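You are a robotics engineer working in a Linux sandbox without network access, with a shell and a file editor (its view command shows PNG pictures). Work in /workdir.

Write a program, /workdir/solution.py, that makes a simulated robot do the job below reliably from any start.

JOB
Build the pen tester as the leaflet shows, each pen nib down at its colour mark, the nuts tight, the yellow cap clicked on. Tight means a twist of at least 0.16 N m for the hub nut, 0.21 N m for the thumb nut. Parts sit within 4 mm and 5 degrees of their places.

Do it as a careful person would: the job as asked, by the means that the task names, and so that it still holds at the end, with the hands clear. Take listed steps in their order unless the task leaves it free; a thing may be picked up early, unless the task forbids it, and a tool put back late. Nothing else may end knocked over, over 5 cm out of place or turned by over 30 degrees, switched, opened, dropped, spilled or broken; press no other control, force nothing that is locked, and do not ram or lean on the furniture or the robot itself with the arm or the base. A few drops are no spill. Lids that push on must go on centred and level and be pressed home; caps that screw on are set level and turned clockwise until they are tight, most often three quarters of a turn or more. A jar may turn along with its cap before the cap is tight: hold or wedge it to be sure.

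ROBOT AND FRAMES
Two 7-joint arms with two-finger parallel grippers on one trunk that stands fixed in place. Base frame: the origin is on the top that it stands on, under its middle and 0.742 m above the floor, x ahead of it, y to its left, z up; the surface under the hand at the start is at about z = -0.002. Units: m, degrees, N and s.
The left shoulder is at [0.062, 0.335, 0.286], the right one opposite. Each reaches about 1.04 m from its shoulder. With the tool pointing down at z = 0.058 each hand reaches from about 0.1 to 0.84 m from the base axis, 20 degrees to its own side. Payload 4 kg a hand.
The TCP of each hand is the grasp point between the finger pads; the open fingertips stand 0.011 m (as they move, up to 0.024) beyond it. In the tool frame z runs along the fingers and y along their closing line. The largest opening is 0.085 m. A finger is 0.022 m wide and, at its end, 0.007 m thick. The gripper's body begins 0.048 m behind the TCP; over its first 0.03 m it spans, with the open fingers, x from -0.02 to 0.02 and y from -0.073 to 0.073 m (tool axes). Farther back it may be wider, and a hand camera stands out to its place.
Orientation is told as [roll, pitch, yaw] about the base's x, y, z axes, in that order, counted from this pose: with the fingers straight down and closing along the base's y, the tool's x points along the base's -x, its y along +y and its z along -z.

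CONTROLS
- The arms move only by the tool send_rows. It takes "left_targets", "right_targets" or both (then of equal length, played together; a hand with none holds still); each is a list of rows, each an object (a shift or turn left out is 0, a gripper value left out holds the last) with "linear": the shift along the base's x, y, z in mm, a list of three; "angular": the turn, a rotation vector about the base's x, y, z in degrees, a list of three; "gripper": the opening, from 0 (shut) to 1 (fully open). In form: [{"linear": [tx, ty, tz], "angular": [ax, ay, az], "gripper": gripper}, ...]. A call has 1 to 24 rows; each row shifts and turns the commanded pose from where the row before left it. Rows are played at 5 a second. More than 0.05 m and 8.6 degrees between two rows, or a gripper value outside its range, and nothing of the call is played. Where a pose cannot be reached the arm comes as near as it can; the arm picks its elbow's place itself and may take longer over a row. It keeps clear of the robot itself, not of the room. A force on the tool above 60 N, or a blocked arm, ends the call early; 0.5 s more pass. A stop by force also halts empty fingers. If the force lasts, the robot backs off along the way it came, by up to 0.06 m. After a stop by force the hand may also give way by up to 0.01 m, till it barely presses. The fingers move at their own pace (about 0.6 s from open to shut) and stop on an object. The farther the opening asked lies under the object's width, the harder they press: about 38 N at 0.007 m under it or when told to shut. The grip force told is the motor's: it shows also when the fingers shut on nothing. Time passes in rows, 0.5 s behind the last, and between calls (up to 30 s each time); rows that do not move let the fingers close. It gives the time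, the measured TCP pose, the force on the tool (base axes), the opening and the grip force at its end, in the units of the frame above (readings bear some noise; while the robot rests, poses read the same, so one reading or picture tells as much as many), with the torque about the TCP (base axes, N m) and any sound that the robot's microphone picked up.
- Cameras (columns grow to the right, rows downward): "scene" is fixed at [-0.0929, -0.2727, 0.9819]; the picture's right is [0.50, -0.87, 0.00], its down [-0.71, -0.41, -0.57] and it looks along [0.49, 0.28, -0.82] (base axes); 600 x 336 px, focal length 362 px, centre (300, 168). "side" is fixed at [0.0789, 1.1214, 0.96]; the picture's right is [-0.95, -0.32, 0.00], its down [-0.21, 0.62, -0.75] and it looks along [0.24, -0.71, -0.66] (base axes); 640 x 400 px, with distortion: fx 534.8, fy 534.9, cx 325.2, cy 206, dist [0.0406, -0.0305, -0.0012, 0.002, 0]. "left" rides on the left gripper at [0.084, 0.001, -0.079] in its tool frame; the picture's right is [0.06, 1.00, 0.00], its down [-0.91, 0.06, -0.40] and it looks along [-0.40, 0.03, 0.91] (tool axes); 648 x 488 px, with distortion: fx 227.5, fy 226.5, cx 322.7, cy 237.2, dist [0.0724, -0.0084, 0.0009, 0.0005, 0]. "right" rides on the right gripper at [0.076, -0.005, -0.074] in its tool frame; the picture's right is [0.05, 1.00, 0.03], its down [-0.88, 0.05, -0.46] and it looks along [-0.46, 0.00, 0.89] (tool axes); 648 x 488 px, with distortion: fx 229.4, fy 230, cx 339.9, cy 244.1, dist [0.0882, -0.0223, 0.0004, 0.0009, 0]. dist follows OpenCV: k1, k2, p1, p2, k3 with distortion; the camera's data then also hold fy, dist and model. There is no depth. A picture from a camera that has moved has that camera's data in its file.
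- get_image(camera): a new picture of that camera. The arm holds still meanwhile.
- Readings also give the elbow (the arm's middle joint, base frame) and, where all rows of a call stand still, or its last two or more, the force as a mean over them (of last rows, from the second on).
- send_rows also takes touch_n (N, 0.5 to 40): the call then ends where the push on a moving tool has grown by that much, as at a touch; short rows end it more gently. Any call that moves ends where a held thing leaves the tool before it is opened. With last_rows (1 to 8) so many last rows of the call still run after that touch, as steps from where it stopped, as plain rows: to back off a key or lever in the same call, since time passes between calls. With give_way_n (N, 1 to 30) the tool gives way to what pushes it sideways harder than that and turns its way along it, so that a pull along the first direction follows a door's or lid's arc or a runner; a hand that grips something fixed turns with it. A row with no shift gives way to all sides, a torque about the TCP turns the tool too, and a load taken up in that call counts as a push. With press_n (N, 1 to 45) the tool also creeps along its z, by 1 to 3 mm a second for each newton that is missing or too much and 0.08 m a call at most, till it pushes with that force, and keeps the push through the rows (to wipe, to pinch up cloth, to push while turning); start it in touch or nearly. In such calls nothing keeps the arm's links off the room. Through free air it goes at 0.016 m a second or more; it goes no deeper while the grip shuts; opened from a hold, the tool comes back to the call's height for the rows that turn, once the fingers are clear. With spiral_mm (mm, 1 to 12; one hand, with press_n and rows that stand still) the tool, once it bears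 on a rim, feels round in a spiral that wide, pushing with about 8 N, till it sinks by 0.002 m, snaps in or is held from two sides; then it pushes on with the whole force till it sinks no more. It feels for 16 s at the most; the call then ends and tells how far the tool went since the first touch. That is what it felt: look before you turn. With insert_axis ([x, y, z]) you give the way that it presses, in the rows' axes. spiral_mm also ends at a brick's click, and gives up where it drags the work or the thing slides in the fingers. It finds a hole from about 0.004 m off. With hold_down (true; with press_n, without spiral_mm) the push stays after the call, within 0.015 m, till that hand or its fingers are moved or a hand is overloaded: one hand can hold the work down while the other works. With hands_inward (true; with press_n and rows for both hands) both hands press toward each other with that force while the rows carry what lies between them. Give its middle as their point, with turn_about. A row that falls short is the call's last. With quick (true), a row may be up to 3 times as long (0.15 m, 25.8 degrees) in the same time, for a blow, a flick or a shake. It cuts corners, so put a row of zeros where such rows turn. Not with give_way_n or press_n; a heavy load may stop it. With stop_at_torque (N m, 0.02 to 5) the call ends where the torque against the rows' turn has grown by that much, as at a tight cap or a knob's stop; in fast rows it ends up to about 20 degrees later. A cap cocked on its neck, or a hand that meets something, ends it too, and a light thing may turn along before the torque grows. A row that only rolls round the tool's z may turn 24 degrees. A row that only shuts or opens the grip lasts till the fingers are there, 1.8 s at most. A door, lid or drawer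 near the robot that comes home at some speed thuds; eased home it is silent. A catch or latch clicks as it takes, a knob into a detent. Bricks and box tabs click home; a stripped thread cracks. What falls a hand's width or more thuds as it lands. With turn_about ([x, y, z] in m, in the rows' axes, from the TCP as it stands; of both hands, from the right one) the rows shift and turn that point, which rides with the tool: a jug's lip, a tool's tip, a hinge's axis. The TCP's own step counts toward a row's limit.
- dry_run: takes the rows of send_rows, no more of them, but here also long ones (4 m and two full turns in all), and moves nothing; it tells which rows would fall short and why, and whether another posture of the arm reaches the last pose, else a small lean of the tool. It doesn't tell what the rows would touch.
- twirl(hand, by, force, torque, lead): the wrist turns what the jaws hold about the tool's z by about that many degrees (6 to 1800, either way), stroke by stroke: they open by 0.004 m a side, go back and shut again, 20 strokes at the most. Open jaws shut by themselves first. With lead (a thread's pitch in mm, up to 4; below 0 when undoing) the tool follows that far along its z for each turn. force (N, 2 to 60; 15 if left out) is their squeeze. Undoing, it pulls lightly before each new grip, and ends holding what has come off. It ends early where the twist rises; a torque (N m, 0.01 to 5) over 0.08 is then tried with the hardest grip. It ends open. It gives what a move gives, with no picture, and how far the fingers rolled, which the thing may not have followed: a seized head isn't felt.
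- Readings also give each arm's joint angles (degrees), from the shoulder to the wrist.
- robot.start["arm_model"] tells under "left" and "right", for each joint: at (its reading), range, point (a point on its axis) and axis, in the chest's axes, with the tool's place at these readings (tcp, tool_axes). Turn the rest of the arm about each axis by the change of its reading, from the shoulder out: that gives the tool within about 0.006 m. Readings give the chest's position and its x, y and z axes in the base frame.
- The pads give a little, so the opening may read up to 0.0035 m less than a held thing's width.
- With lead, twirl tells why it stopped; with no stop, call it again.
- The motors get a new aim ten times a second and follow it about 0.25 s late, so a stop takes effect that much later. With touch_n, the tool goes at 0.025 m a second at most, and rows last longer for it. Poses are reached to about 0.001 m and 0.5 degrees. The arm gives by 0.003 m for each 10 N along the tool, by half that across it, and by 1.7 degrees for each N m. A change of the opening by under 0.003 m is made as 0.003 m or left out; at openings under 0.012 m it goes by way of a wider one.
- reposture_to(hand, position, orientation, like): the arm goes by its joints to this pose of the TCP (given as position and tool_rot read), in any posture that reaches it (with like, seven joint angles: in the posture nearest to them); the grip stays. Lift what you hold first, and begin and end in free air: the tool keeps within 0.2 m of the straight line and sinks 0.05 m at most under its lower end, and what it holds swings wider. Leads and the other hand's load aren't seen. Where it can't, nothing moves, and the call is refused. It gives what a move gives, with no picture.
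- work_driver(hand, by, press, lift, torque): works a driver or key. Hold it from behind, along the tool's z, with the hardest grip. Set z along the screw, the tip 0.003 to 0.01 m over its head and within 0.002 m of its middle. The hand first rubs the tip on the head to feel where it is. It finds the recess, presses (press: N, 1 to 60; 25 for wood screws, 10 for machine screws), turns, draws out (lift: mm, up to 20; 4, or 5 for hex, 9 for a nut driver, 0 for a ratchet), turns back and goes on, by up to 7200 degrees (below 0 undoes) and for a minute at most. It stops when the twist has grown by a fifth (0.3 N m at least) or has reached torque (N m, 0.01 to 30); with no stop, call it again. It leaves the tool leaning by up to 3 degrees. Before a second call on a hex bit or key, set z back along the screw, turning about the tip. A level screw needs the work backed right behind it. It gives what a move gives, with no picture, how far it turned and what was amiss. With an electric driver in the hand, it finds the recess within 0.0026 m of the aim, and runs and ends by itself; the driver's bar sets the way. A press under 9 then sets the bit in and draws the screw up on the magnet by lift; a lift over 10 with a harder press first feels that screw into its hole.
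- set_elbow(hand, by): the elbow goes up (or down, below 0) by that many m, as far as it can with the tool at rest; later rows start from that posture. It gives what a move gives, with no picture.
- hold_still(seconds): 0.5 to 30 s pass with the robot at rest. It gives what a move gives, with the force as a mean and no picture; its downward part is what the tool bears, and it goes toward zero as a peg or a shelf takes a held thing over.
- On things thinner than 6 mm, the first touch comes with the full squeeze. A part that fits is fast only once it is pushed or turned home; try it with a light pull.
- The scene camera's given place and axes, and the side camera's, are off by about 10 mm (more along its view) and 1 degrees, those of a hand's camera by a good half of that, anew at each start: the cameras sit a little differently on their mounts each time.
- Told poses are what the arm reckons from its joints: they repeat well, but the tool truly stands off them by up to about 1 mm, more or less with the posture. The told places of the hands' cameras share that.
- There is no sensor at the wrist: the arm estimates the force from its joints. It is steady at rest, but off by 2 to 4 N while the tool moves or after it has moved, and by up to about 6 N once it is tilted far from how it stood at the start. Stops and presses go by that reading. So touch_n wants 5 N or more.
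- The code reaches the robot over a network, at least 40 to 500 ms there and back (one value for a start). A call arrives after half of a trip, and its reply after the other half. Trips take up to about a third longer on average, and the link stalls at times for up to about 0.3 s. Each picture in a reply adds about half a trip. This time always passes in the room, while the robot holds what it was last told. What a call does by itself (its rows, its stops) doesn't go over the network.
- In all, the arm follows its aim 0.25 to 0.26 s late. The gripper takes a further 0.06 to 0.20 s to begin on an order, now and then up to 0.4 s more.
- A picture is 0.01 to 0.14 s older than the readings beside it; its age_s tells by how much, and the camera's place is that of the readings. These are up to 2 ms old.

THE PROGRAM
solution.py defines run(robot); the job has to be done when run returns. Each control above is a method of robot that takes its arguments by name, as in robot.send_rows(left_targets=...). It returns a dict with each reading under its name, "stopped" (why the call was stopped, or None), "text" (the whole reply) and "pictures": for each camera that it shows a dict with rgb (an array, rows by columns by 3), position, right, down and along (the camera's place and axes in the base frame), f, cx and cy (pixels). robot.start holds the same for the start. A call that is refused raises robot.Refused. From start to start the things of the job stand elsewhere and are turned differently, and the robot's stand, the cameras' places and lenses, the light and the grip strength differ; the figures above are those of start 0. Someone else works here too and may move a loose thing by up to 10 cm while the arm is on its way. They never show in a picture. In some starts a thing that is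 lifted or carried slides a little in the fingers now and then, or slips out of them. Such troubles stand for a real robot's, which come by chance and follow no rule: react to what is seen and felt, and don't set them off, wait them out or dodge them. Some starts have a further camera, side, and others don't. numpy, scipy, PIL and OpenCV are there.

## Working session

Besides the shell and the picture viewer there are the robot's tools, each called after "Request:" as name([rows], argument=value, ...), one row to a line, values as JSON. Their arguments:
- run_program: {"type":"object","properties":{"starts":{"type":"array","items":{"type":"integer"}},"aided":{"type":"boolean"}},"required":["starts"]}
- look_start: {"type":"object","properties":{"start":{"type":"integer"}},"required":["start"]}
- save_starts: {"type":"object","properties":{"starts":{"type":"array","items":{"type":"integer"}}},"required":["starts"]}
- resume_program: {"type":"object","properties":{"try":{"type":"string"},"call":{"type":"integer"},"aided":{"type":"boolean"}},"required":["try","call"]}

Start 0 reads:
t: 0.0
left_position: [0.4533, 0.076, 0.3597]
left_tool_rot: [0.1, 0.1, 0.0]
left_wrist_force: [0.0, 0.0, 0.0]
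left_moment: [0.0, 0.0, 0.0]
left_grip_width: 0.0852
left_finger_force: 0.1
left_joint angles: [21.8, 22.7, -17.7, 69.4, 6.8, 89.0, 141.7]
left_elbow: [0.2111, 0.2758, 0.6749]
right_position: [0.3636, -0.2815, 0.3607]
right_tool_rot: [0.0, 0.0, 0.0]
right_wrist_force: [0.0, 0.0, 0.0]
right_moment: [0.0, 0.0, 0.0]
right_grip_width: 0.0852
right_finger_force: 0.0
right_joint angles: [114.5, -30.6, 68.6, 98.8, 28.3, 92.9, 132.7]
right_elbow: [0.1551, -0.5161, 0.651]
chest position: [0.0, -0.0001, 0.2856]
chest axes: [[1.0, -0.0003, 0.0], [0.0003, 1.0, 0.0], [0.0, 0.0, 1.0]]
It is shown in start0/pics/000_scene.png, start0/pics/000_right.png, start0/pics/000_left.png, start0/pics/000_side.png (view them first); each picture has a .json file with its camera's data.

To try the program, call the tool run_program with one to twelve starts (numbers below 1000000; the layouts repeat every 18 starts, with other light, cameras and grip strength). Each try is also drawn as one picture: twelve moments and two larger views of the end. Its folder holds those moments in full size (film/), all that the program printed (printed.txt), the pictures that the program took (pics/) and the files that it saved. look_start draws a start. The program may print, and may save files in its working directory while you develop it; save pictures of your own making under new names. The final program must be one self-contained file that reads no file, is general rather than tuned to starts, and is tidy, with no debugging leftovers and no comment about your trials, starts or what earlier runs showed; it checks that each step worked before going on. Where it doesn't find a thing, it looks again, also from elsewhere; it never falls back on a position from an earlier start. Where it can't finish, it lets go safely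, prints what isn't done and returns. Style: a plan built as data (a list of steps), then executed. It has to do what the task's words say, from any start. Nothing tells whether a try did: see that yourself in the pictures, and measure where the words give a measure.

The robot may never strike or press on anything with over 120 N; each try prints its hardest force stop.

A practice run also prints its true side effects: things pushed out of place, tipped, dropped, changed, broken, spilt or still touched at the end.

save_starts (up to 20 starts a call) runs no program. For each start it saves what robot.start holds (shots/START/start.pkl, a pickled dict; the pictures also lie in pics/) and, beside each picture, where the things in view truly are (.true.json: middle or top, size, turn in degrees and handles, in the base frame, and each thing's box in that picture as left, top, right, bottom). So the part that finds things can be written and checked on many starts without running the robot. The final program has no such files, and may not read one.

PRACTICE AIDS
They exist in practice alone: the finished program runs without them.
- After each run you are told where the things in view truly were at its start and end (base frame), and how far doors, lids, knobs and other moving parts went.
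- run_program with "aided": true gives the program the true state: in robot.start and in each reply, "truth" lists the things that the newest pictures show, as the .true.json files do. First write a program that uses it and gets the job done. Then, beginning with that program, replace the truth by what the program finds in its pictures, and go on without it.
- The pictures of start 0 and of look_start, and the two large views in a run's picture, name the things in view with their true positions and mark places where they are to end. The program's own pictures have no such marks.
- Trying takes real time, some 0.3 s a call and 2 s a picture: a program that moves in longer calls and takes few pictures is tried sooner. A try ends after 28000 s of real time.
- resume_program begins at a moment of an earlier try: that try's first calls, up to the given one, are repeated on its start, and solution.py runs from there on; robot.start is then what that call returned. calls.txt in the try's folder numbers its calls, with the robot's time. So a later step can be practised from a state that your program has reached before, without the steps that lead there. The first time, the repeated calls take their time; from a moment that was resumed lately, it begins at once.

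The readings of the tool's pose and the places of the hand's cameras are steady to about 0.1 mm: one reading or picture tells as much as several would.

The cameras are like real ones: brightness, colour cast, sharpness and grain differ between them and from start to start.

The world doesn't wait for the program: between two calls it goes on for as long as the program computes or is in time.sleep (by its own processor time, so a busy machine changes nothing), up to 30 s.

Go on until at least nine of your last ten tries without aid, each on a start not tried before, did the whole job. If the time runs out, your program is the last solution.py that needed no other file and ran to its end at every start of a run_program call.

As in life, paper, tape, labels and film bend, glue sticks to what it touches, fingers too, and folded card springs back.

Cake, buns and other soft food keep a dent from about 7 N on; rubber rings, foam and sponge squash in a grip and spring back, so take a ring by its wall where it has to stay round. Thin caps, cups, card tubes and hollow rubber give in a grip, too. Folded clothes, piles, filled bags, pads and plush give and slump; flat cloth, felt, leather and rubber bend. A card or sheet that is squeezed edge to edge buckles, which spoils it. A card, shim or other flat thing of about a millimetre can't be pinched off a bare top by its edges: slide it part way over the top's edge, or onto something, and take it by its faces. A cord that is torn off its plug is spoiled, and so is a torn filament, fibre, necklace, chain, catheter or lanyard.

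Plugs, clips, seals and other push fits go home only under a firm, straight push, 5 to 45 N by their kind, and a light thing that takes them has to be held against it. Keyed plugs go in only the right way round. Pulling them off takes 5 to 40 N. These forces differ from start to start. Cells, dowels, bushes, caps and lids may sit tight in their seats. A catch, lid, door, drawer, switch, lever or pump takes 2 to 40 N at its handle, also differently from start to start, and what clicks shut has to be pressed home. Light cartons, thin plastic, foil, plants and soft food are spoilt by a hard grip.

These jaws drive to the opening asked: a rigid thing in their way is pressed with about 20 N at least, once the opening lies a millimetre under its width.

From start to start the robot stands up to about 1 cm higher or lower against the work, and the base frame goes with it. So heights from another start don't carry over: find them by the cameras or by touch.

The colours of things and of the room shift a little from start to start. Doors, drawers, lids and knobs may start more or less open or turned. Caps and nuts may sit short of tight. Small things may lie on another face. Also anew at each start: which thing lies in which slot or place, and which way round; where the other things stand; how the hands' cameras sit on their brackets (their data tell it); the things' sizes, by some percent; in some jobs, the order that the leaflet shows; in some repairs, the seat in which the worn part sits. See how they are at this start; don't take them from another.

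```bash
cd /workdir; ls -laR . | head -60; cat start0/pics/*.json | head -150; nproc; free -g; python3 -V
```

```text
.:
total 16
drwxr-xr-x  4 agent agent 4096 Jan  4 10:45 .
drwxr-xr-x 22 root  root  4096 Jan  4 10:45 ..
drwxr-xr-x  2 agent agent 4096 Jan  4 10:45 pics
drwxr-xr-x  3 agent agent 4096 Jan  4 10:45 start0

./pics:
total 8
drwxr-xr-x 2 agent agent 4096 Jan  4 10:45 .
drwxr-xr-x 4 agent agent 4096 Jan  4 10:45 ..

./start0:
total 12
drwxr-xr-x 3 agent agent 4096 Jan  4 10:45 .
drwxr-xr-x 4 agent agent 4096 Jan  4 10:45 ..
drwxr-xr-x 2 agent agent 4096 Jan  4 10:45 pics

./start0/pics:
total 1608
drwxr-xr-x 2 agent agent   4096 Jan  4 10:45 .
drwxr-xr-x 3 agent agent   4096 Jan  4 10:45 ..
-rw-r--r-- 1 agent agent    273 Jan  1  1970 000_left.json
-rw-r--r-- 1 agent agent 470408 Jan  1  1970 000_left.png
-rw-r--r-- 1 agent agent    279 Jan  1  1970 000_right.json
-rw-r--r-- 1 agent agent 454875 Jan  1  1970 000_right.png
-rw-r--r-- 1 agent agent    199 Jan  1  1970 000_scene.json
-rw-r--r-- 1 agent agent 304545 Jan  1  1970 000_scene.png
-rw-r--r-- 1 agent agent    275 Jan  1  1970 000_side.json
-rw-r--r-- 1 agent agent 384932 Jan  1  1970 000_side.png
{"position": [0.3693, 0.0777, 0.4383], "right": [-0.06, 0.9982, 0.0045], "down": [0.9141, 0.0531, 0.4019], "along": [0.401, 0.0284, -0.9156], "f": 227.5, "cx": 322.7, "cy": 237.2, "fy": 226.5, "dist": [0.0724, -0.0084, 0.0009, 0.0005, 0], "model": "radial", "age_s": 0.045}{"position": [0.2872, -0.2864, 0.4325], "right": [-0.0459, 0.9986, -0.0254], "down": [0.8851, 0.0524, 0.4624], "along": [0.4631, -0.0012, -0.8863], "f": 229.4, "cx": 339.9, "cy": 244.1, "fy": 230.0, "dist": [0.0882, -0.0223, 0.0004, 0.0009, 0], "model": "radial", "age_s": 0.022}{"position": [-0.0929, -0.2727, 0.9819], "right": [0.4965, -0.868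, 0.0], "down": [-0.7131, -0.4079, -0.5702], "along": [0.4949, 0.2831, -0.8215], "f": 361.6, "cx": 300.0, "cy": 168.0, "age_s": 0.074}{"position": [0.0789, 1.1214, 0.96], "right": [-0.9473, -0.3203, 0.0], "down": [-0.2105, 0.6227, -0.7536], "along": [0.2414, -0.7139, -0.6574], "f": 534.8, "cx": 325.2, "cy": 206.0, "fy": 534.9, "dist": [0.0406, -0.0305, -0.0012, 0.002, 0], "model": "radial", "age_s": 0.066}2
               total        used        free      shared  buff/cache   available
Mem:               3           0           3           0           0           3
Swap:              0           0           0
Python 3.13.15
```

View /workdir/start0/pics/000_scene.png

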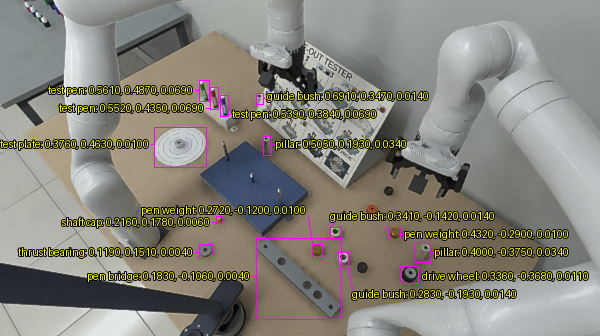

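View /workdir/start0/pics/000_right.png

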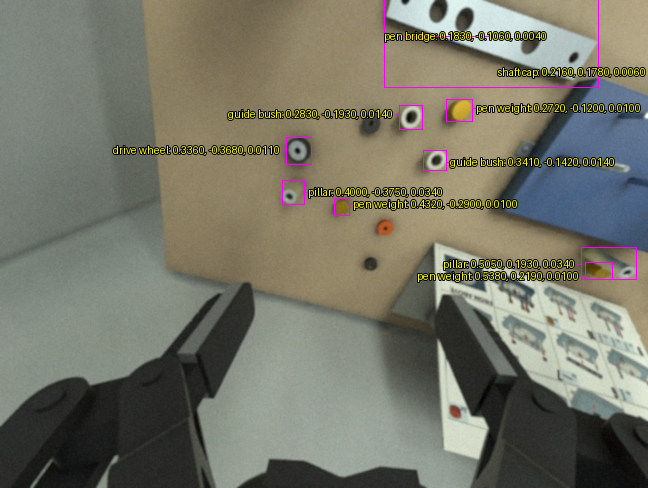

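View /workdir/start0/pics/000_left.png

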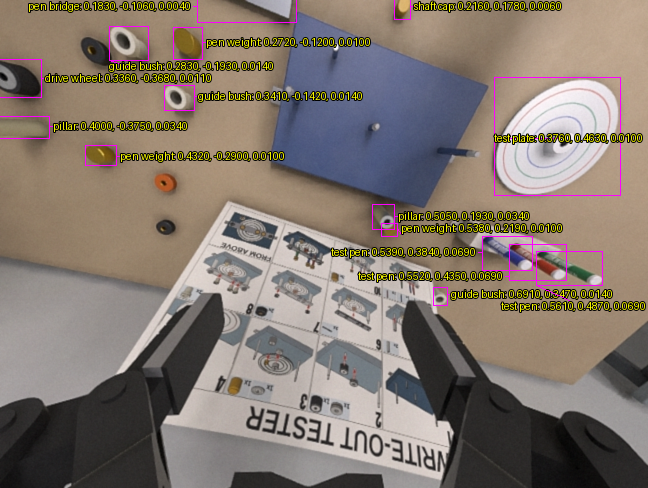

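View /workdir/start0/pics/000_side.png

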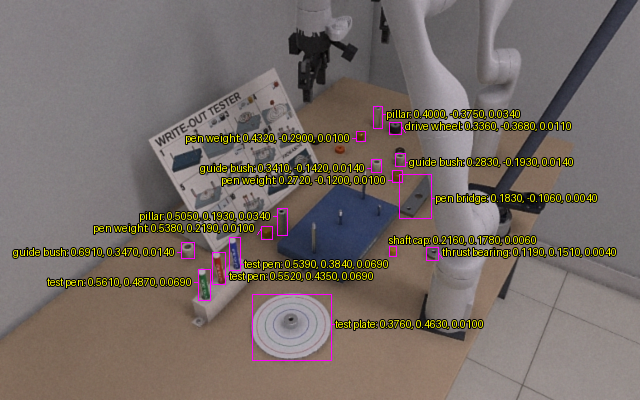

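Request:
save_starts(starts=[0,1,2,3,4,5,6,7,8,9,10,11,12,13,14,15,16,17])

```text
shots/0: start.pkl, pics/000_scene.true.json, pics/000_right.true.json, pics/000_left.true.json, pics/000_side.true.json
shots/1: start.pkl, pics/000_scene.true.json, pics/000_right.true.json, pics/000_left.true.json, pics/000_side.true.json
shots/2: start.pkl, pics/000_scene.true.json, pics/000_right.true.json, pics/000_left.true.json, pics/000_side.true.json
shots/3: start.pkl, pics/000_scene.true.json, pics/000_right.true.json, pics/000_left.true.json, pics/000_side.true.json
shots/4: start.pkl, pics/000_scene.true.json, pics/000_right.true.json, pics/000_left.true.json, pics/000_side.true.json
shots/5: start.pkl, pics/000_scene.true.json, pics/000_right.true.json, pics/000_left.true.json, pics/000_side.true.json
shots/6: start.pkl, pics/000_scene.true.json, pics/000_right.true.json, pics/000_left.true.json, pics/000_side.true.json
shots/7: start.pkl, pics/000_scene.true.json, pics/000_right.true.json, pics/000_left.true.json, pics/000_side.true.json
shots/8: start.pkl, pics/000_scene.true.json, pics/000_right.true.json, pics/000_left.true.json, pics/000_side.true.json
shots/9: start.pkl, pics/000_scene.true.json, pics/000_right.true.json, pics/000_left.true.json, pics/000_side.true.json
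shots/10: start.pkl, pics/000_scene.true.json, pics/000_right.true.json, pics/000_left.true.json, pics/000_side.true.json
shots/11: start.pkl, pics/000_scene.true.json, pics/000_right.true.json, pics/000_left.true.json, pics/000_side.true.json
shots/12: start.pkl, pics/000_scene.true.json, pics/000_right.true.json, pics/000_left.true.json, pics/000_side.true.json
shots/13: start.pkl, pics/000_scene.true.json, pics/000_right.true.json, pics/000_left.true.json, pics/000_side.true.json
shots/14: start.pkl, pics/000_scene.true.json, pics/000_right.true.json, pics/000_left.true.json, pics/000_side.true.json
shots/15: start.pkl, pics/000_scene.true.json, pics/000_right.true.json, pics/000_left.true.json, pics/000_side.true.json
shots/16: start.pkl, pics/000_scene.true.json, pics/000_right.true.json, pics/000_left.true.json, pics/000_side.true.json
shots/17: start.pkl, pics/000_scene.true.json, pics/000_right.true.json, pics/000_left.true.json, pics/000_side.true.json
```

```bash
cd /workdir; ls -R shots | head -40; cat shots/0/pics/*scene*.true.json; pip list 2>/dev/null
```

```text
shots:
0
1
10
11
12
13
14
15
16
17
2
3
4
5
6
7
8
9

shots/0:
pics
start.pkl

shots/0/pics:
000_left.json
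000_left.png
000_left.true.json
000_right.json
000_right.png
000_right.true.json
000_scene.json
000_scene.png
000_scene.true.json
000_side.json
000_side.png
000_side.true.json

shots/1:
pics
{"time_s": 0.0, "things": [{"name": "drive wheel", "centre": [0.336, -0.368, 0.011], "size": [0.038, 0.038, 0.025], "yaw": -31.0, "tilt": 0, "foot_top_z": [-0.002, 0.023], "box": [401, 266, 418, 283]}, {"name": "thrust bearing", "centre": [0.119, 0.151, 0.004], "size": [0.035, 0.035, 0.012], "yaw": -176.0, "tilt": 0, "foot_top_z": [-0.002, 0.01], "box": [199, 244, 212, 257]}, {"name": "test plate", "centre": [0.376, 0.463, 0.01], "size": [0.173, 0.173, 0.023], "yaw": -101.0, "tilt": 0, "foot_top_z": [-0.002, 0.021], "box": [154, 127, 206, 167]}, {"name": "pillar", "centre": [0.505, 0.193, 0.034], "size": [0.023, 0.023, 0.072], "yaw": -71.0, "tilt": 0, "foot_top_z": [-0.002, 0.07], "box": [263, 136, 271, 155]}, {"name": "pillar", "centre": [0.4, -0.375, 0.034], "size": [0.023, 0.023, 0.072], "yaw": -108.0, "tilt": 0, "foot_top_z": [-0.002, 0.07], "box": [414, 243, 430, 262]}, {"name": "pen bridge", "centre": [0.183, -0.106, 0.004], "size": [0.274, 0.042, 0.012], "yaw": 77.0, "tilt": 0, "foot_top_z": [-0.002, 0.01], "box": [256, 238, 341, 319]}, {"name": "guide bush", "centre": [0.341, -0.142, 0.014], "size": [0.029, 0.029, 0.033], "yaw": -175.0, "tilt": 0, "foot_top_z": [-0.002, 0.031], "box": [330, 227, 341, 239]}, {"name": "test pen", "centre": [0.552, 0.435, 0.069], "size": [0.015, 0.015, 0.132], "yaw": -104.0, "tilt": 1, "foot_top_z": [0.003, 0.135], "box": [210, 87, 218, 109]}, {"name": "pen weight", "centre": [0.432, -0.29, 0.01], "size": [0.027, 0.027, 0.023], "yaw": 49.0, "tilt": 0, "foot_top_z": [-0.002, 0.021], "box": [389, 227, 400, 239]}, {"name": "guide bush", "centre": [0.283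, -0.193, 0.014], "size": [0.029, 0.029, 0.033], "yaw": 103.0, "tilt": 0, "foot_top_z": [-0.002, 0.031], "box": [338, 252, 348, 265]}, {"name": "test pen", "centre": [0.539, 0.384, 0.069], "size": [0.015, 0.015, 0.132], "yaw": -104.0, "tilt": 1, "foot_top_z": [0.003, 0.135], "box": [220, 95, 228, 116]}, {"name": "pen weight", "centre": [0.272, -0.12, 0.01], "size": [0.027, 0.027, 0.023], "yaw": 172.0, "tilt": 0, "foot_top_z": [-0.002, 0.021], "box": [312, 244, 322, 257]}, {"name": "guide bush", "centre": [0.691, 0.347, 0.014], "size": [0.029, 0.029, 0.033], "yaw": 107.0, "tilt": 0, "foot_top_z": [-0.002, 0.031], "box": [256, 93, 263, 104]}, {"name": "test pen", "centre": [0.561, 0.487, 0.069], "size": [0.015, 0.015, 0.132], "yaw": -104.0, "tilt": 1, "foot_top_z": [0.003, 0.135], "box": [199, 80, 209, 101]}, {"name": "pen weight", "centre": [0.538, 0.219, 0.01], "size": [0.027, 0.027, 0.023], "yaw": -175.0, "tilt": 0, "foot_top_z": [-0.002, 0.021]}, {"name": "shaft cap", "centre": [0.216, 0.178, 0.006], "size": [0.017, 0.017, 0.015], "yaw": -28.0, "tilt": 0, "foot_top_z": [-0.002, 0.013], "box": [216, 216, 222, 223]}]}
```

```bash
cd /workdir; python3 -c "
import pickle, json, glob, numpy as np, cv2, scipy
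print(cv2.__version__, scipy.__version__, np.__version__)
s=pickle.load(open('shots/0/start.pkl','rb'))
for k,v in s.items():
    if k=='pictures':
        for c,p in v.items(): print(c,{a:(b if a!='rgb' else b.shape) for a,b in p.items()})
    else: print(k,repr(v))
for i in range(18):
    print('=== start',i)
    seen={}
    for f in sorted(glob.glob(f'shots/{i}/pics/*.true.json')):
        d=json.load(open(f))
        for k in d:
            if k not in('time_s','things'): print(k,d[k])
        for t in d['things']:
            seen[(t['name'],tuple(t['centre']))]=t
    for k,t in sorted(seen.items()):
        if i<3: print({a:b for a,b in t.items() if a!='box'})
"; python3 -c "import torch" ; python3 -c "import matplotlib"; python3 -c "import sklearn"; which gcc g++ cc
```

```text
4.12.0 1.16.1 2.3.5
stopped None
text 't: 0.0\nleft_position: [0.4533, 0.076, 0.3597]\nleft_tool_rot: [0.1, 0.1, 0.0]\nleft_wrist_force: [0.0, 0.0, 0.0]\nleft_moment: [0.0, 0.0, 0.0]\nleft_grip_width: 0.0852\nleft_finger_force: 0.1\nleft_joint angles: [21.8, 22.7, -17.7, 69.4, 6.8, 89.0, 141.7]\nleft_elbow: [0.2111, 0.2758, 0.6749]\nright_position: [0.3636, -0.2815, 0.3607]\nright_tool_rot: [0.0, 0.0, 0.0]\nright_wrist_force: [0.0, 0.0, 0.0]\nright_moment: [0.0, 0.0, 0.0]\nright_grip_width: 0.0852\nright_finger_force: 0.0\nright_joint angles: [114.5, -30.6, 68.6, 98.8, 28.3, 92.9, 132.7]\nright_elbow: [0.1551, -0.5161, 0.651]\nchest position: [0.0, -0.0001, 0.2856]\nchest axes: [[1.0, -0.0003, 0.0], [0.0003, 1.0, 0.0], [0.0, 0.0, 1.0]]'
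t 0.0
left_position [0.4533, 0.076, 0.3597]
left_tool_rot [0.1, 0.1, 0.0]
left_wrist_force [0.0, 0.0, 0.0]
left_moment [0.0, 0.0, 0.0]
left_grip_width 0.0852
left_finger_force 0.1
left_joint angles [21.8, 22.7, -17.7, 69.4, 6.8, 89.0, 141.7]
left_elbow [0.2111, 0.2758, 0.6749]
right_position [0.3636, -0.2815, 0.3607]
right_tool_rot [0.0, 0.0, 0.0]
right_wrist_force [0.0, 0.0, 0.0]
right_moment [0.0, 0.0, 0.0]
right_grip_width 0.0852
right_finger_force 0.0
right_joint angles [114.5, -30.6, 68.6, 98.8, 28.3, 92.9, 132.7]
right_elbow [0.1551, -0.5161, 0.651]
chest position [0.0, -0.0001, 0.2856]
chest axes [[1.0, -0.0003, 0.0], [0.0003, 1.0, 0.0], [0.0, 0.0, 1.0]]
scene {'position': array([-0.0929, -0.2727,  0.9819]), 'right': array([ 0.4965, -0.868 ,  0.    ]), 'down': array([-0.7131, -0.4079, -0.5702]), 'along': array([ 0.4949,  0.2831, -0.8215]), 'f': 361.6, 'cx': 300.0, 'cy': 168.0, 'age_s': 0.074, 'rgb': (336, 600, 3)}
right {'position': array([ 0.2872, -0.2864,  0.4325]), 'right': array([-0.0459,  0.9986, -0.0254]), 'down': array([0.8851, 0.0524, 0.4624]), 'along': array([ 0.4631, -0.0012, -0.8863]), 'f': 229.4, 'cx': 339.9, 'cy': 244.1, 'fy': 230.0, 'dist': array([ 0.0882, -0.0223,  0.0004,  0.0009,  0.    ]), 'model': 'radial', 'age_s': 0.022, 'rgb': (488, 648, 3)}
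left {'position': array([0.3693, 0.0777, 0.4383]), 'right': array([-0.06  ,  0.9982,  0.0045]), 'down': array([0.9141, 0.0531, 0.4019]), 'along': array([ 0.401 ,  0.0284, -0.9156]), 'f': 227.5, 'cx': 322.7, 'cy': 237.2, 'fy': 226.5, 'dist': array([ 0.0724, -0.0084,  0.0009,  0.0005,  0.    ]), 'model': 'radial', 'age_s': 0.045, 'rgb': (488, 648, 3)}
side {'position': array([0.0789, 1.1214, 0.96  ]), 'right': array([-0.9473, -0.3203,  0.    ]), 'down': array([-0.2105,  0.6227, -0.7536]), 'along': array([ 0.2414, -0.7139, -0.6574]), 'f': 534.8, 'cx': 325.2, 'cy': 206.0, 'fy': 534.9, 'dist': array([ 0.0406, -0.0305, -0.0012,  0.002 ,  0.    ]), 'model': 'radial', 'age_s': 0.066, 'rgb': (400, 640, 3)}
arm_model {'left': {'at': [21.75, 22.73, -17.72, 69.38, 6.76, 89.03, 141.67], 'range': [[-175.0, 175.0], [-126.0, 126.0], [-175.0, 175.0], [2.0, 145.0], [-175.0, 175.0], [-117.0, 117.0], [-175.0, 175.0]], 'point': [[0.06, 0.33, -0.1283], [0.062, 0.335, 0.0], [0.1398, 0.3108, 0.1941], [0.2114, 0.2757, 0.3889], [0.371, 0.1416, 0.3855], [0.454, 0.0758, 0.3835], [0.4536, 0.076, 0.216]], 'axis': [[0.0, 0.0, -1.0], [0.3706, 0.9288, 0.0], [0.3588, -0.1432, 0.9224], [0.6137, 0.7808, -0.1176], [0.7846, -0.6197, -0.0197], [0.6198, 0.7848, 0.0002], [-0.002, 0.0018, -1.0]], 'slides': [False, False, False, False, False, False, False], 'tcp': [0.4533, 0.0762, 0.074], 'tool_axes': [[-1.0, -0.0005, 0.002], [-0.0005, 1.0, 0.0018], [-0.002, 0.0018, -1.0]]}, 'right': {'at': [114.45, -30.57, 68.6, 98.82, 28.33, 92.92, 132.7], 'range': [[-175.0, 175.0], [-126.0, 126.0], [-175.0, 175.0], [2.0, 145.0], [-175.0, 175.0], [-117.0, 117.0], [-175.0, 175.0]], 'point': [[0.06, -0.33, -0.1283], [0.0649, -0.3278, 0.0], [0.115, -0.4225, 0.1812], [0.155, -0.5162, 0.3653], [0.2919, -0.3595, 0.379], [0.3634, -0.2815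, 0.3845], [0.3634, -0.2814, 0.217]], 'axis': [[0.0, 0.0, 1.0], [-0.9103, -0.414, 0.0], [-0.2105, 0.4629, -0.861], [-0.6639, 0.5788, 0.4735], [-0.6767, -0.7344, -0.0512], [-0.7354, 0.6777, -0.0004], [-0.0005, 0.0001, 1.0]], 'slides': [False, False, False, False, False, False, False], 'tcp': [0.3635, -0.2815, 0.075], 'tool_axes': [[-1.0, -0.0007, -0.0005], [-0.0007, 1.0, -0.0001], [0.0005, -0.0001, -1.0]]}}
=== start 0
{'name': 'drive wheel', 'centre': [0.336, -0.368, 0.011], 'size': [0.038, 0.038, 0.025], 'yaw': -31.0, 'tilt': 0, 'foot_top_z': [-0.002, 0.023]}
{'name': 'guide bush', 'centre': [0.283, -0.193, 0.014], 'size': [0.029, 0.029, 0.033], 'yaw': 103.0, 'tilt': 0, 'foot_top_z': [-0.002, 0.031]}
{'name': 'guide bush', 'centre': [0.341, -0.142, 0.014], 'size': [0.029, 0.029, 0.033], 'yaw': -175.0, 'tilt': 0, 'foot_top_z': [-0.002, 0.031]}
{'name': 'guide bush', 'centre': [0.691, 0.347, 0.014], 'size': [0.029, 0.029, 0.033], 'yaw': 107.0, 'tilt': 0, 'foot_top_z': [-0.002, 0.031]}
{'name': 'pen bridge', 'centre': [0.183, -0.106, 0.004], 'size': [0.274, 0.042, 0.012], 'yaw': 77.0, 'tilt': 0, 'foot_top_z': [-0.002, 0.01]}
{'name': 'pen weight', 'centre': [0.272, -0.12, 0.01], 'size': [0.027, 0.027, 0.023], 'yaw': 172.0, 'tilt': 0, 'foot_top_z': [-0.002, 0.021]}
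{'name': 'pen weight', 'centre': [0.432, -0.29, 0.01], 'size': [0.027, 0.027, 0.023], 'yaw': 49.0, 'tilt': 0, 'foot_top_z': [-0.002, 0.021]}
{'name': 'pen weight', 'centre': [0.538, 0.219, 0.01], 'size': [0.027, 0.027, 0.023], 'yaw': -175.0, 'tilt': 0, 'foot_top_z': [-0.002, 0.021]}
{'name': 'pillar', 'centre': [0.4, -0.375, 0.034], 'size': [0.023, 0.023, 0.072], 'yaw': -108.0, 'tilt': 0, 'foot_top_z': [-0.002, 0.07]}
{'name': 'pillar', 'centre': [0.505, 0.193, 0.034], 'size': [0.023, 0.023, 0.072], 'yaw': -71.0, 'tilt': 0, 'foot_top_z': [-0.002, 0.07]}
{'name': 'shaft cap', 'centre': [0.216, 0.178, 0.006], 'size': [0.017, 0.017, 0.015], 'yaw': -28.0, 'tilt': 0, 'foot_top_z': [-0.002, 0.013]}
{'name': 'test pen', 'centre': [0.539, 0.384, 0.069], 'size': [0.015, 0.015, 0.132], 'yaw': -104.0, 'tilt': 1, 'foot_top_z': [0.003, 0.135]}
{'name': 'test pen', 'centre': [0.552, 0.435, 0.069], 'size': [0.015, 0.015, 0.132], 'yaw': -104.0, 'tilt': 1, 'foot_top_z': [0.003, 0.135]}
{'name': 'test pen', 'centre': [0.561, 0.487, 0.069], 'size': [0.015, 0.015, 0.132], 'yaw': -104.0, 'tilt': 1, 'foot_top_z': [0.003, 0.135]}
{'name': 'test plate', 'centre': [0.376, 0.463, 0.01], 'size': [0.173, 0.173, 0.023], 'yaw': -101.0, 'tilt': 0, 'foot_top_z': [-0.002, 0.021]}
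{'name': 'thrust bearing', 'centre': [0.119, 0.151, 0.004], 'size': [0.035, 0.035, 0.012], 'yaw': -176.0, 'tilt': 0, 'foot_top_z': [-0.002, 0.01]}
=== start 1
{'name': 'drive wheel', 'centre': [0.363, 0.503, 0.01], 'size': [0.039, 0.039, 0.026], 'yaw': -149.0, 'tilt': 0, 'foot_top_z': [-0.003, 0.023]}
{'name': 'guide bush', 'centre': [0.194, 0.711, 0.014], 'size': [0.03, 0.03, 0.033], 'yaw': 60.0, 'tilt': 0, 'foot_top_z': [-0.003, 0.031]}
{'name': 'guide bush', 'centre': [0.466, -0.236, 0.014], 'size': [0.03, 0.03, 0.033], 'yaw': 149.0, 'tilt': 0, 'foot_top_z': [-0.003, 0.031]}
{'name': 'guide bush', 'centre': [0.601, -0.116, 0.014], 'size': [0.03, 0.03, 0.033], 'yaw': -75.0, 'tilt': 0, 'foot_top_z': [-0.003, 0.031]}
{'name': 'pen bridge', 'centre': [0.125, 0.096, 0.003], 'size': [0.281, 0.043, 0.012], 'yaw': -96.0, 'tilt': 0, 'foot_top_z': [-0.003, 0.009]}
{'name': 'pen weight', 'centre': [0.182, 0.289, 0.009], 'size': [0.028, 0.028, 0.024], 'yaw': 97.0, 'tilt': 0, 'foot_top_z': [-0.003, 0.021]}
{'name': 'pen weight', 'centre': [0.249, 0.051, 0.009], 'size': [0.028, 0.028, 0.024], 'yaw': -81.0, 'tilt': 0, 'foot_top_z': [-0.003, 0.021]}
{'name': 'pen weight', 'centre': [0.388, -0.073, 0.009], 'size': [0.028, 0.028, 0.024], 'yaw': -83.0, 'tilt': 0, 'foot_top_z': [-0.003, 0.021]}
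{'name': 'pillar', 'centre': [0.238, -0.166, 0.034], 'size': [0.024, 0.024, 0.074], 'yaw': -133.0, 'tilt': 0, 'foot_top_z': [-0.003, 0.071]}
{'name': 'pillar', 'centre': [0.595, -0.049, 0.034], 'size': [0.024, 0.024, 0.074], 'yaw': -169.0, 'tilt': 0, 'foot_top_z': [-0.003, 0.071]}
{'name': 'shaft cap', 'centre': [0.119, -0.129, 0.005], 'size': [0.018, 0.018, 0.016], 'yaw': 93.0, 'tilt': 0, 'foot_top_z': [-0.003, 0.013]}
{'name': 'test pen', 'centre': [0.416, 0.636, 0.07], 'size': [0.016, 0.015, 0.135], 'yaw': -88.0, 'tilt': 1, 'foot_top_z': [0.002, 0.138]}
{'name': 'test pen', 'centre': [0.418, 0.582, 0.07], 'size': [0.016, 0.015, 0.135], 'yaw': -88.0, 'tilt': 1, 'foot_top_z': [0.002, 0.138]}
{'name': 'test pen', 'centre': [0.419, 0.528, 0.07], 'size': [0.016, 0.015, 0.135], 'yaw': -88.0, 'tilt': 1, 'foot_top_z': [0.002, 0.138]}
{'name': 'test plate', 'centre': [0.222, 0.506, 0.009], 'size': [0.177, 0.177, 0.024], 'yaw': 26.0, 'tilt': 0, 'foot_top_z': [-0.003, 0.021]}
{'name': 'thrust bearing', 'centre': [0.307, 0.066, 0.003], 'size': [0.035, 0.035, 0.012], 'yaw': -165.0, 'tilt': 0, 'foot_top_z': [-0.003, 0.009]}
=== start 2
{'name': 'drive wheel', 'centre': [0.461, 0.003, 0.012], 'size': [0.043, 0.043, 0.028], 'yaw': -7.0, 'tilt': 0, 'foot_top_z': [-0.002, 0.026]}
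{'name': 'guide bush', 'centre': [0.322, -0.083, 0.016], 'size': [0.032, 0.032, 0.037], 'yaw': -111.0, 'tilt': 0, 'foot_top_z': [-0.002, 0.035]}
{'name': 'guide bush', 'centre': [0.454, 0.842, 0.016], 'size': [0.032, 0.032, 0.037], 'yaw': 123.0, 'tilt': 0, 'foot_top_z': [-0.002, 0.035]}
{'name': 'guide bush', 'centre': [0.572, 0.632, 0.016], 'size': [0.032, 0.032, 0.037], 'yaw': -80.0, 'tilt': 0, 'foot_top_z': [-0.002, 0.035]}
{'name': 'pen bridge', 'centre': [0.206, 0.004, 0.005], 'size': [0.308, 0.047, 0.013], 'yaw': -98.0, 'tilt': 0, 'foot_top_z': [-0.002, 0.011]}
{'name': 'pen weight', 'centre': [0.103, -0.037, 0.011], 'size': [0.03, 0.03, 0.026], 'yaw': 28.0, 'tilt': 0, 'foot_top_z': [-0.002, 0.024]}
{'name': 'pen weight', 'centre': [0.178, 0.236, 0.011], 'size': [0.03, 0.03, 0.026], 'yaw': 39.0, 'tilt': 0, 'foot_top_z': [-0.002, 0.024]}
{'name': 'pen weight', 'centre': [0.323, 0.554, 0.011], 'size': [0.03, 0.03, 0.026], 'yaw': -17.0, 'tilt': 0, 'foot_top_z': [-0.002, 0.024]}
{'name': 'pillar', 'centre': [0.34, 0.105, 0.038], 'size': [0.026, 0.026, 0.081], 'yaw': -3.0, 'tilt': 0, 'foot_top_z': [-0.002, 0.079]}
{'name': 'pillar', 'centre': [0.44, 0.154, 0.038], 'size': [0.026, 0.026, 0.081], 'yaw': -34.0, 'tilt': 0, 'foot_top_z': [-0.002, 0.079]}
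{'name': 'shaft cap', 'centre': [0.335, 0.044, 0.007], 'size': [0.019, 0.019, 0.017], 'yaw': -107.0, 'tilt': 0, 'foot_top_z': [-0.002, 0.015]}
{'name': 'test pen', 'centre': [0.467, 0.563, 0.078], 'size': [0.017, 0.017, 0.148], 'yaw': -94.0, 'tilt': 1, 'foot_top_z': [0.003, 0.152]}
{'name': 'test pen', 'centre': [0.468, 0.623, 0.078], 'size': [0.017, 0.017, 0.148], 'yaw': -94.0, 'tilt': 1, 'foot_top_z': [0.003, 0.152]}
{'name': 'test pen', 'centre': [0.473, 0.682, 0.078], 'size': [0.017, 0.017, 0.148], 'yaw': -94.0, 'tilt': 1, 'foot_top_z': [0.003, 0.152]}
{'name': 'test plate', 'centre': [0.111, 0.517, 0.011], 'size': [0.194, 0.194, 0.026], 'yaw': -120.0, 'tilt': 0, 'foot_top_z': [-0.002, 0.024]}
{'name': 'thrust bearing', 'centre': [0.427, -0.138, 0.005], 'size': [0.039, 0.039, 0.013], 'yaw': 96.0, 'tilt': 0, 'foot_top_z': [-0.002, 0.011]}
=== start 3
=== start 4
=== start 5
=== start 6
=== start 7
=== start 8
=== start 9
=== start 10
=== start 11
=== start 12
=== start 13
=== start 14
=== start 15
=== start 16
=== start 17Traceback (most recent call last):
  File "<string>", line 1, in <module>
    import torch
ModuleNotFoundError: No module named 'torch'
Traceback (most recent call last):
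  File "<string>", line 1, in <module>
    import matplotlib
ModuleNotFoundError: No module named 'matplotlib'
Traceback (most recent call last):
  File "<string>", line 1, in <module>
    import sklearn
ModuleNotFoundError: No module named 'sklearn'
which: no gcc in (/usr/local/sbin:/usr/local/bin:/usr/sbin:/usr/bin:/sbin:/bin)
which: no g++ in (/usr/local/sbin:/usr/local/bin:/usr/sbin:/usr/bin:/sbin:/bin)
which: no cc in (/usr/local/sbin:/usr/local/bin:/usr/sbin:/usr/bin:/sbin:/bin)
```

```bash
cd /workdir; mkdir -p view; python3 -c "
import cv2, numpy as np
for j in range(3):
    ims=[cv2.imread(f'shots/{i}/pics/000_scene.png') for i in range(6*j,6*j+6)]
    ims=[cv2.resize(i,None,fx=1.6,fy=1.6,interpolation=cv2.INTER_CUBIC) for i in ims]
    cv2.imwrite(f'view/scenes{j}.png',np.vstack([np.hstack(ims[k:k+2]) for k in (0,2,4)]))
"
```

```text
(no output)
```

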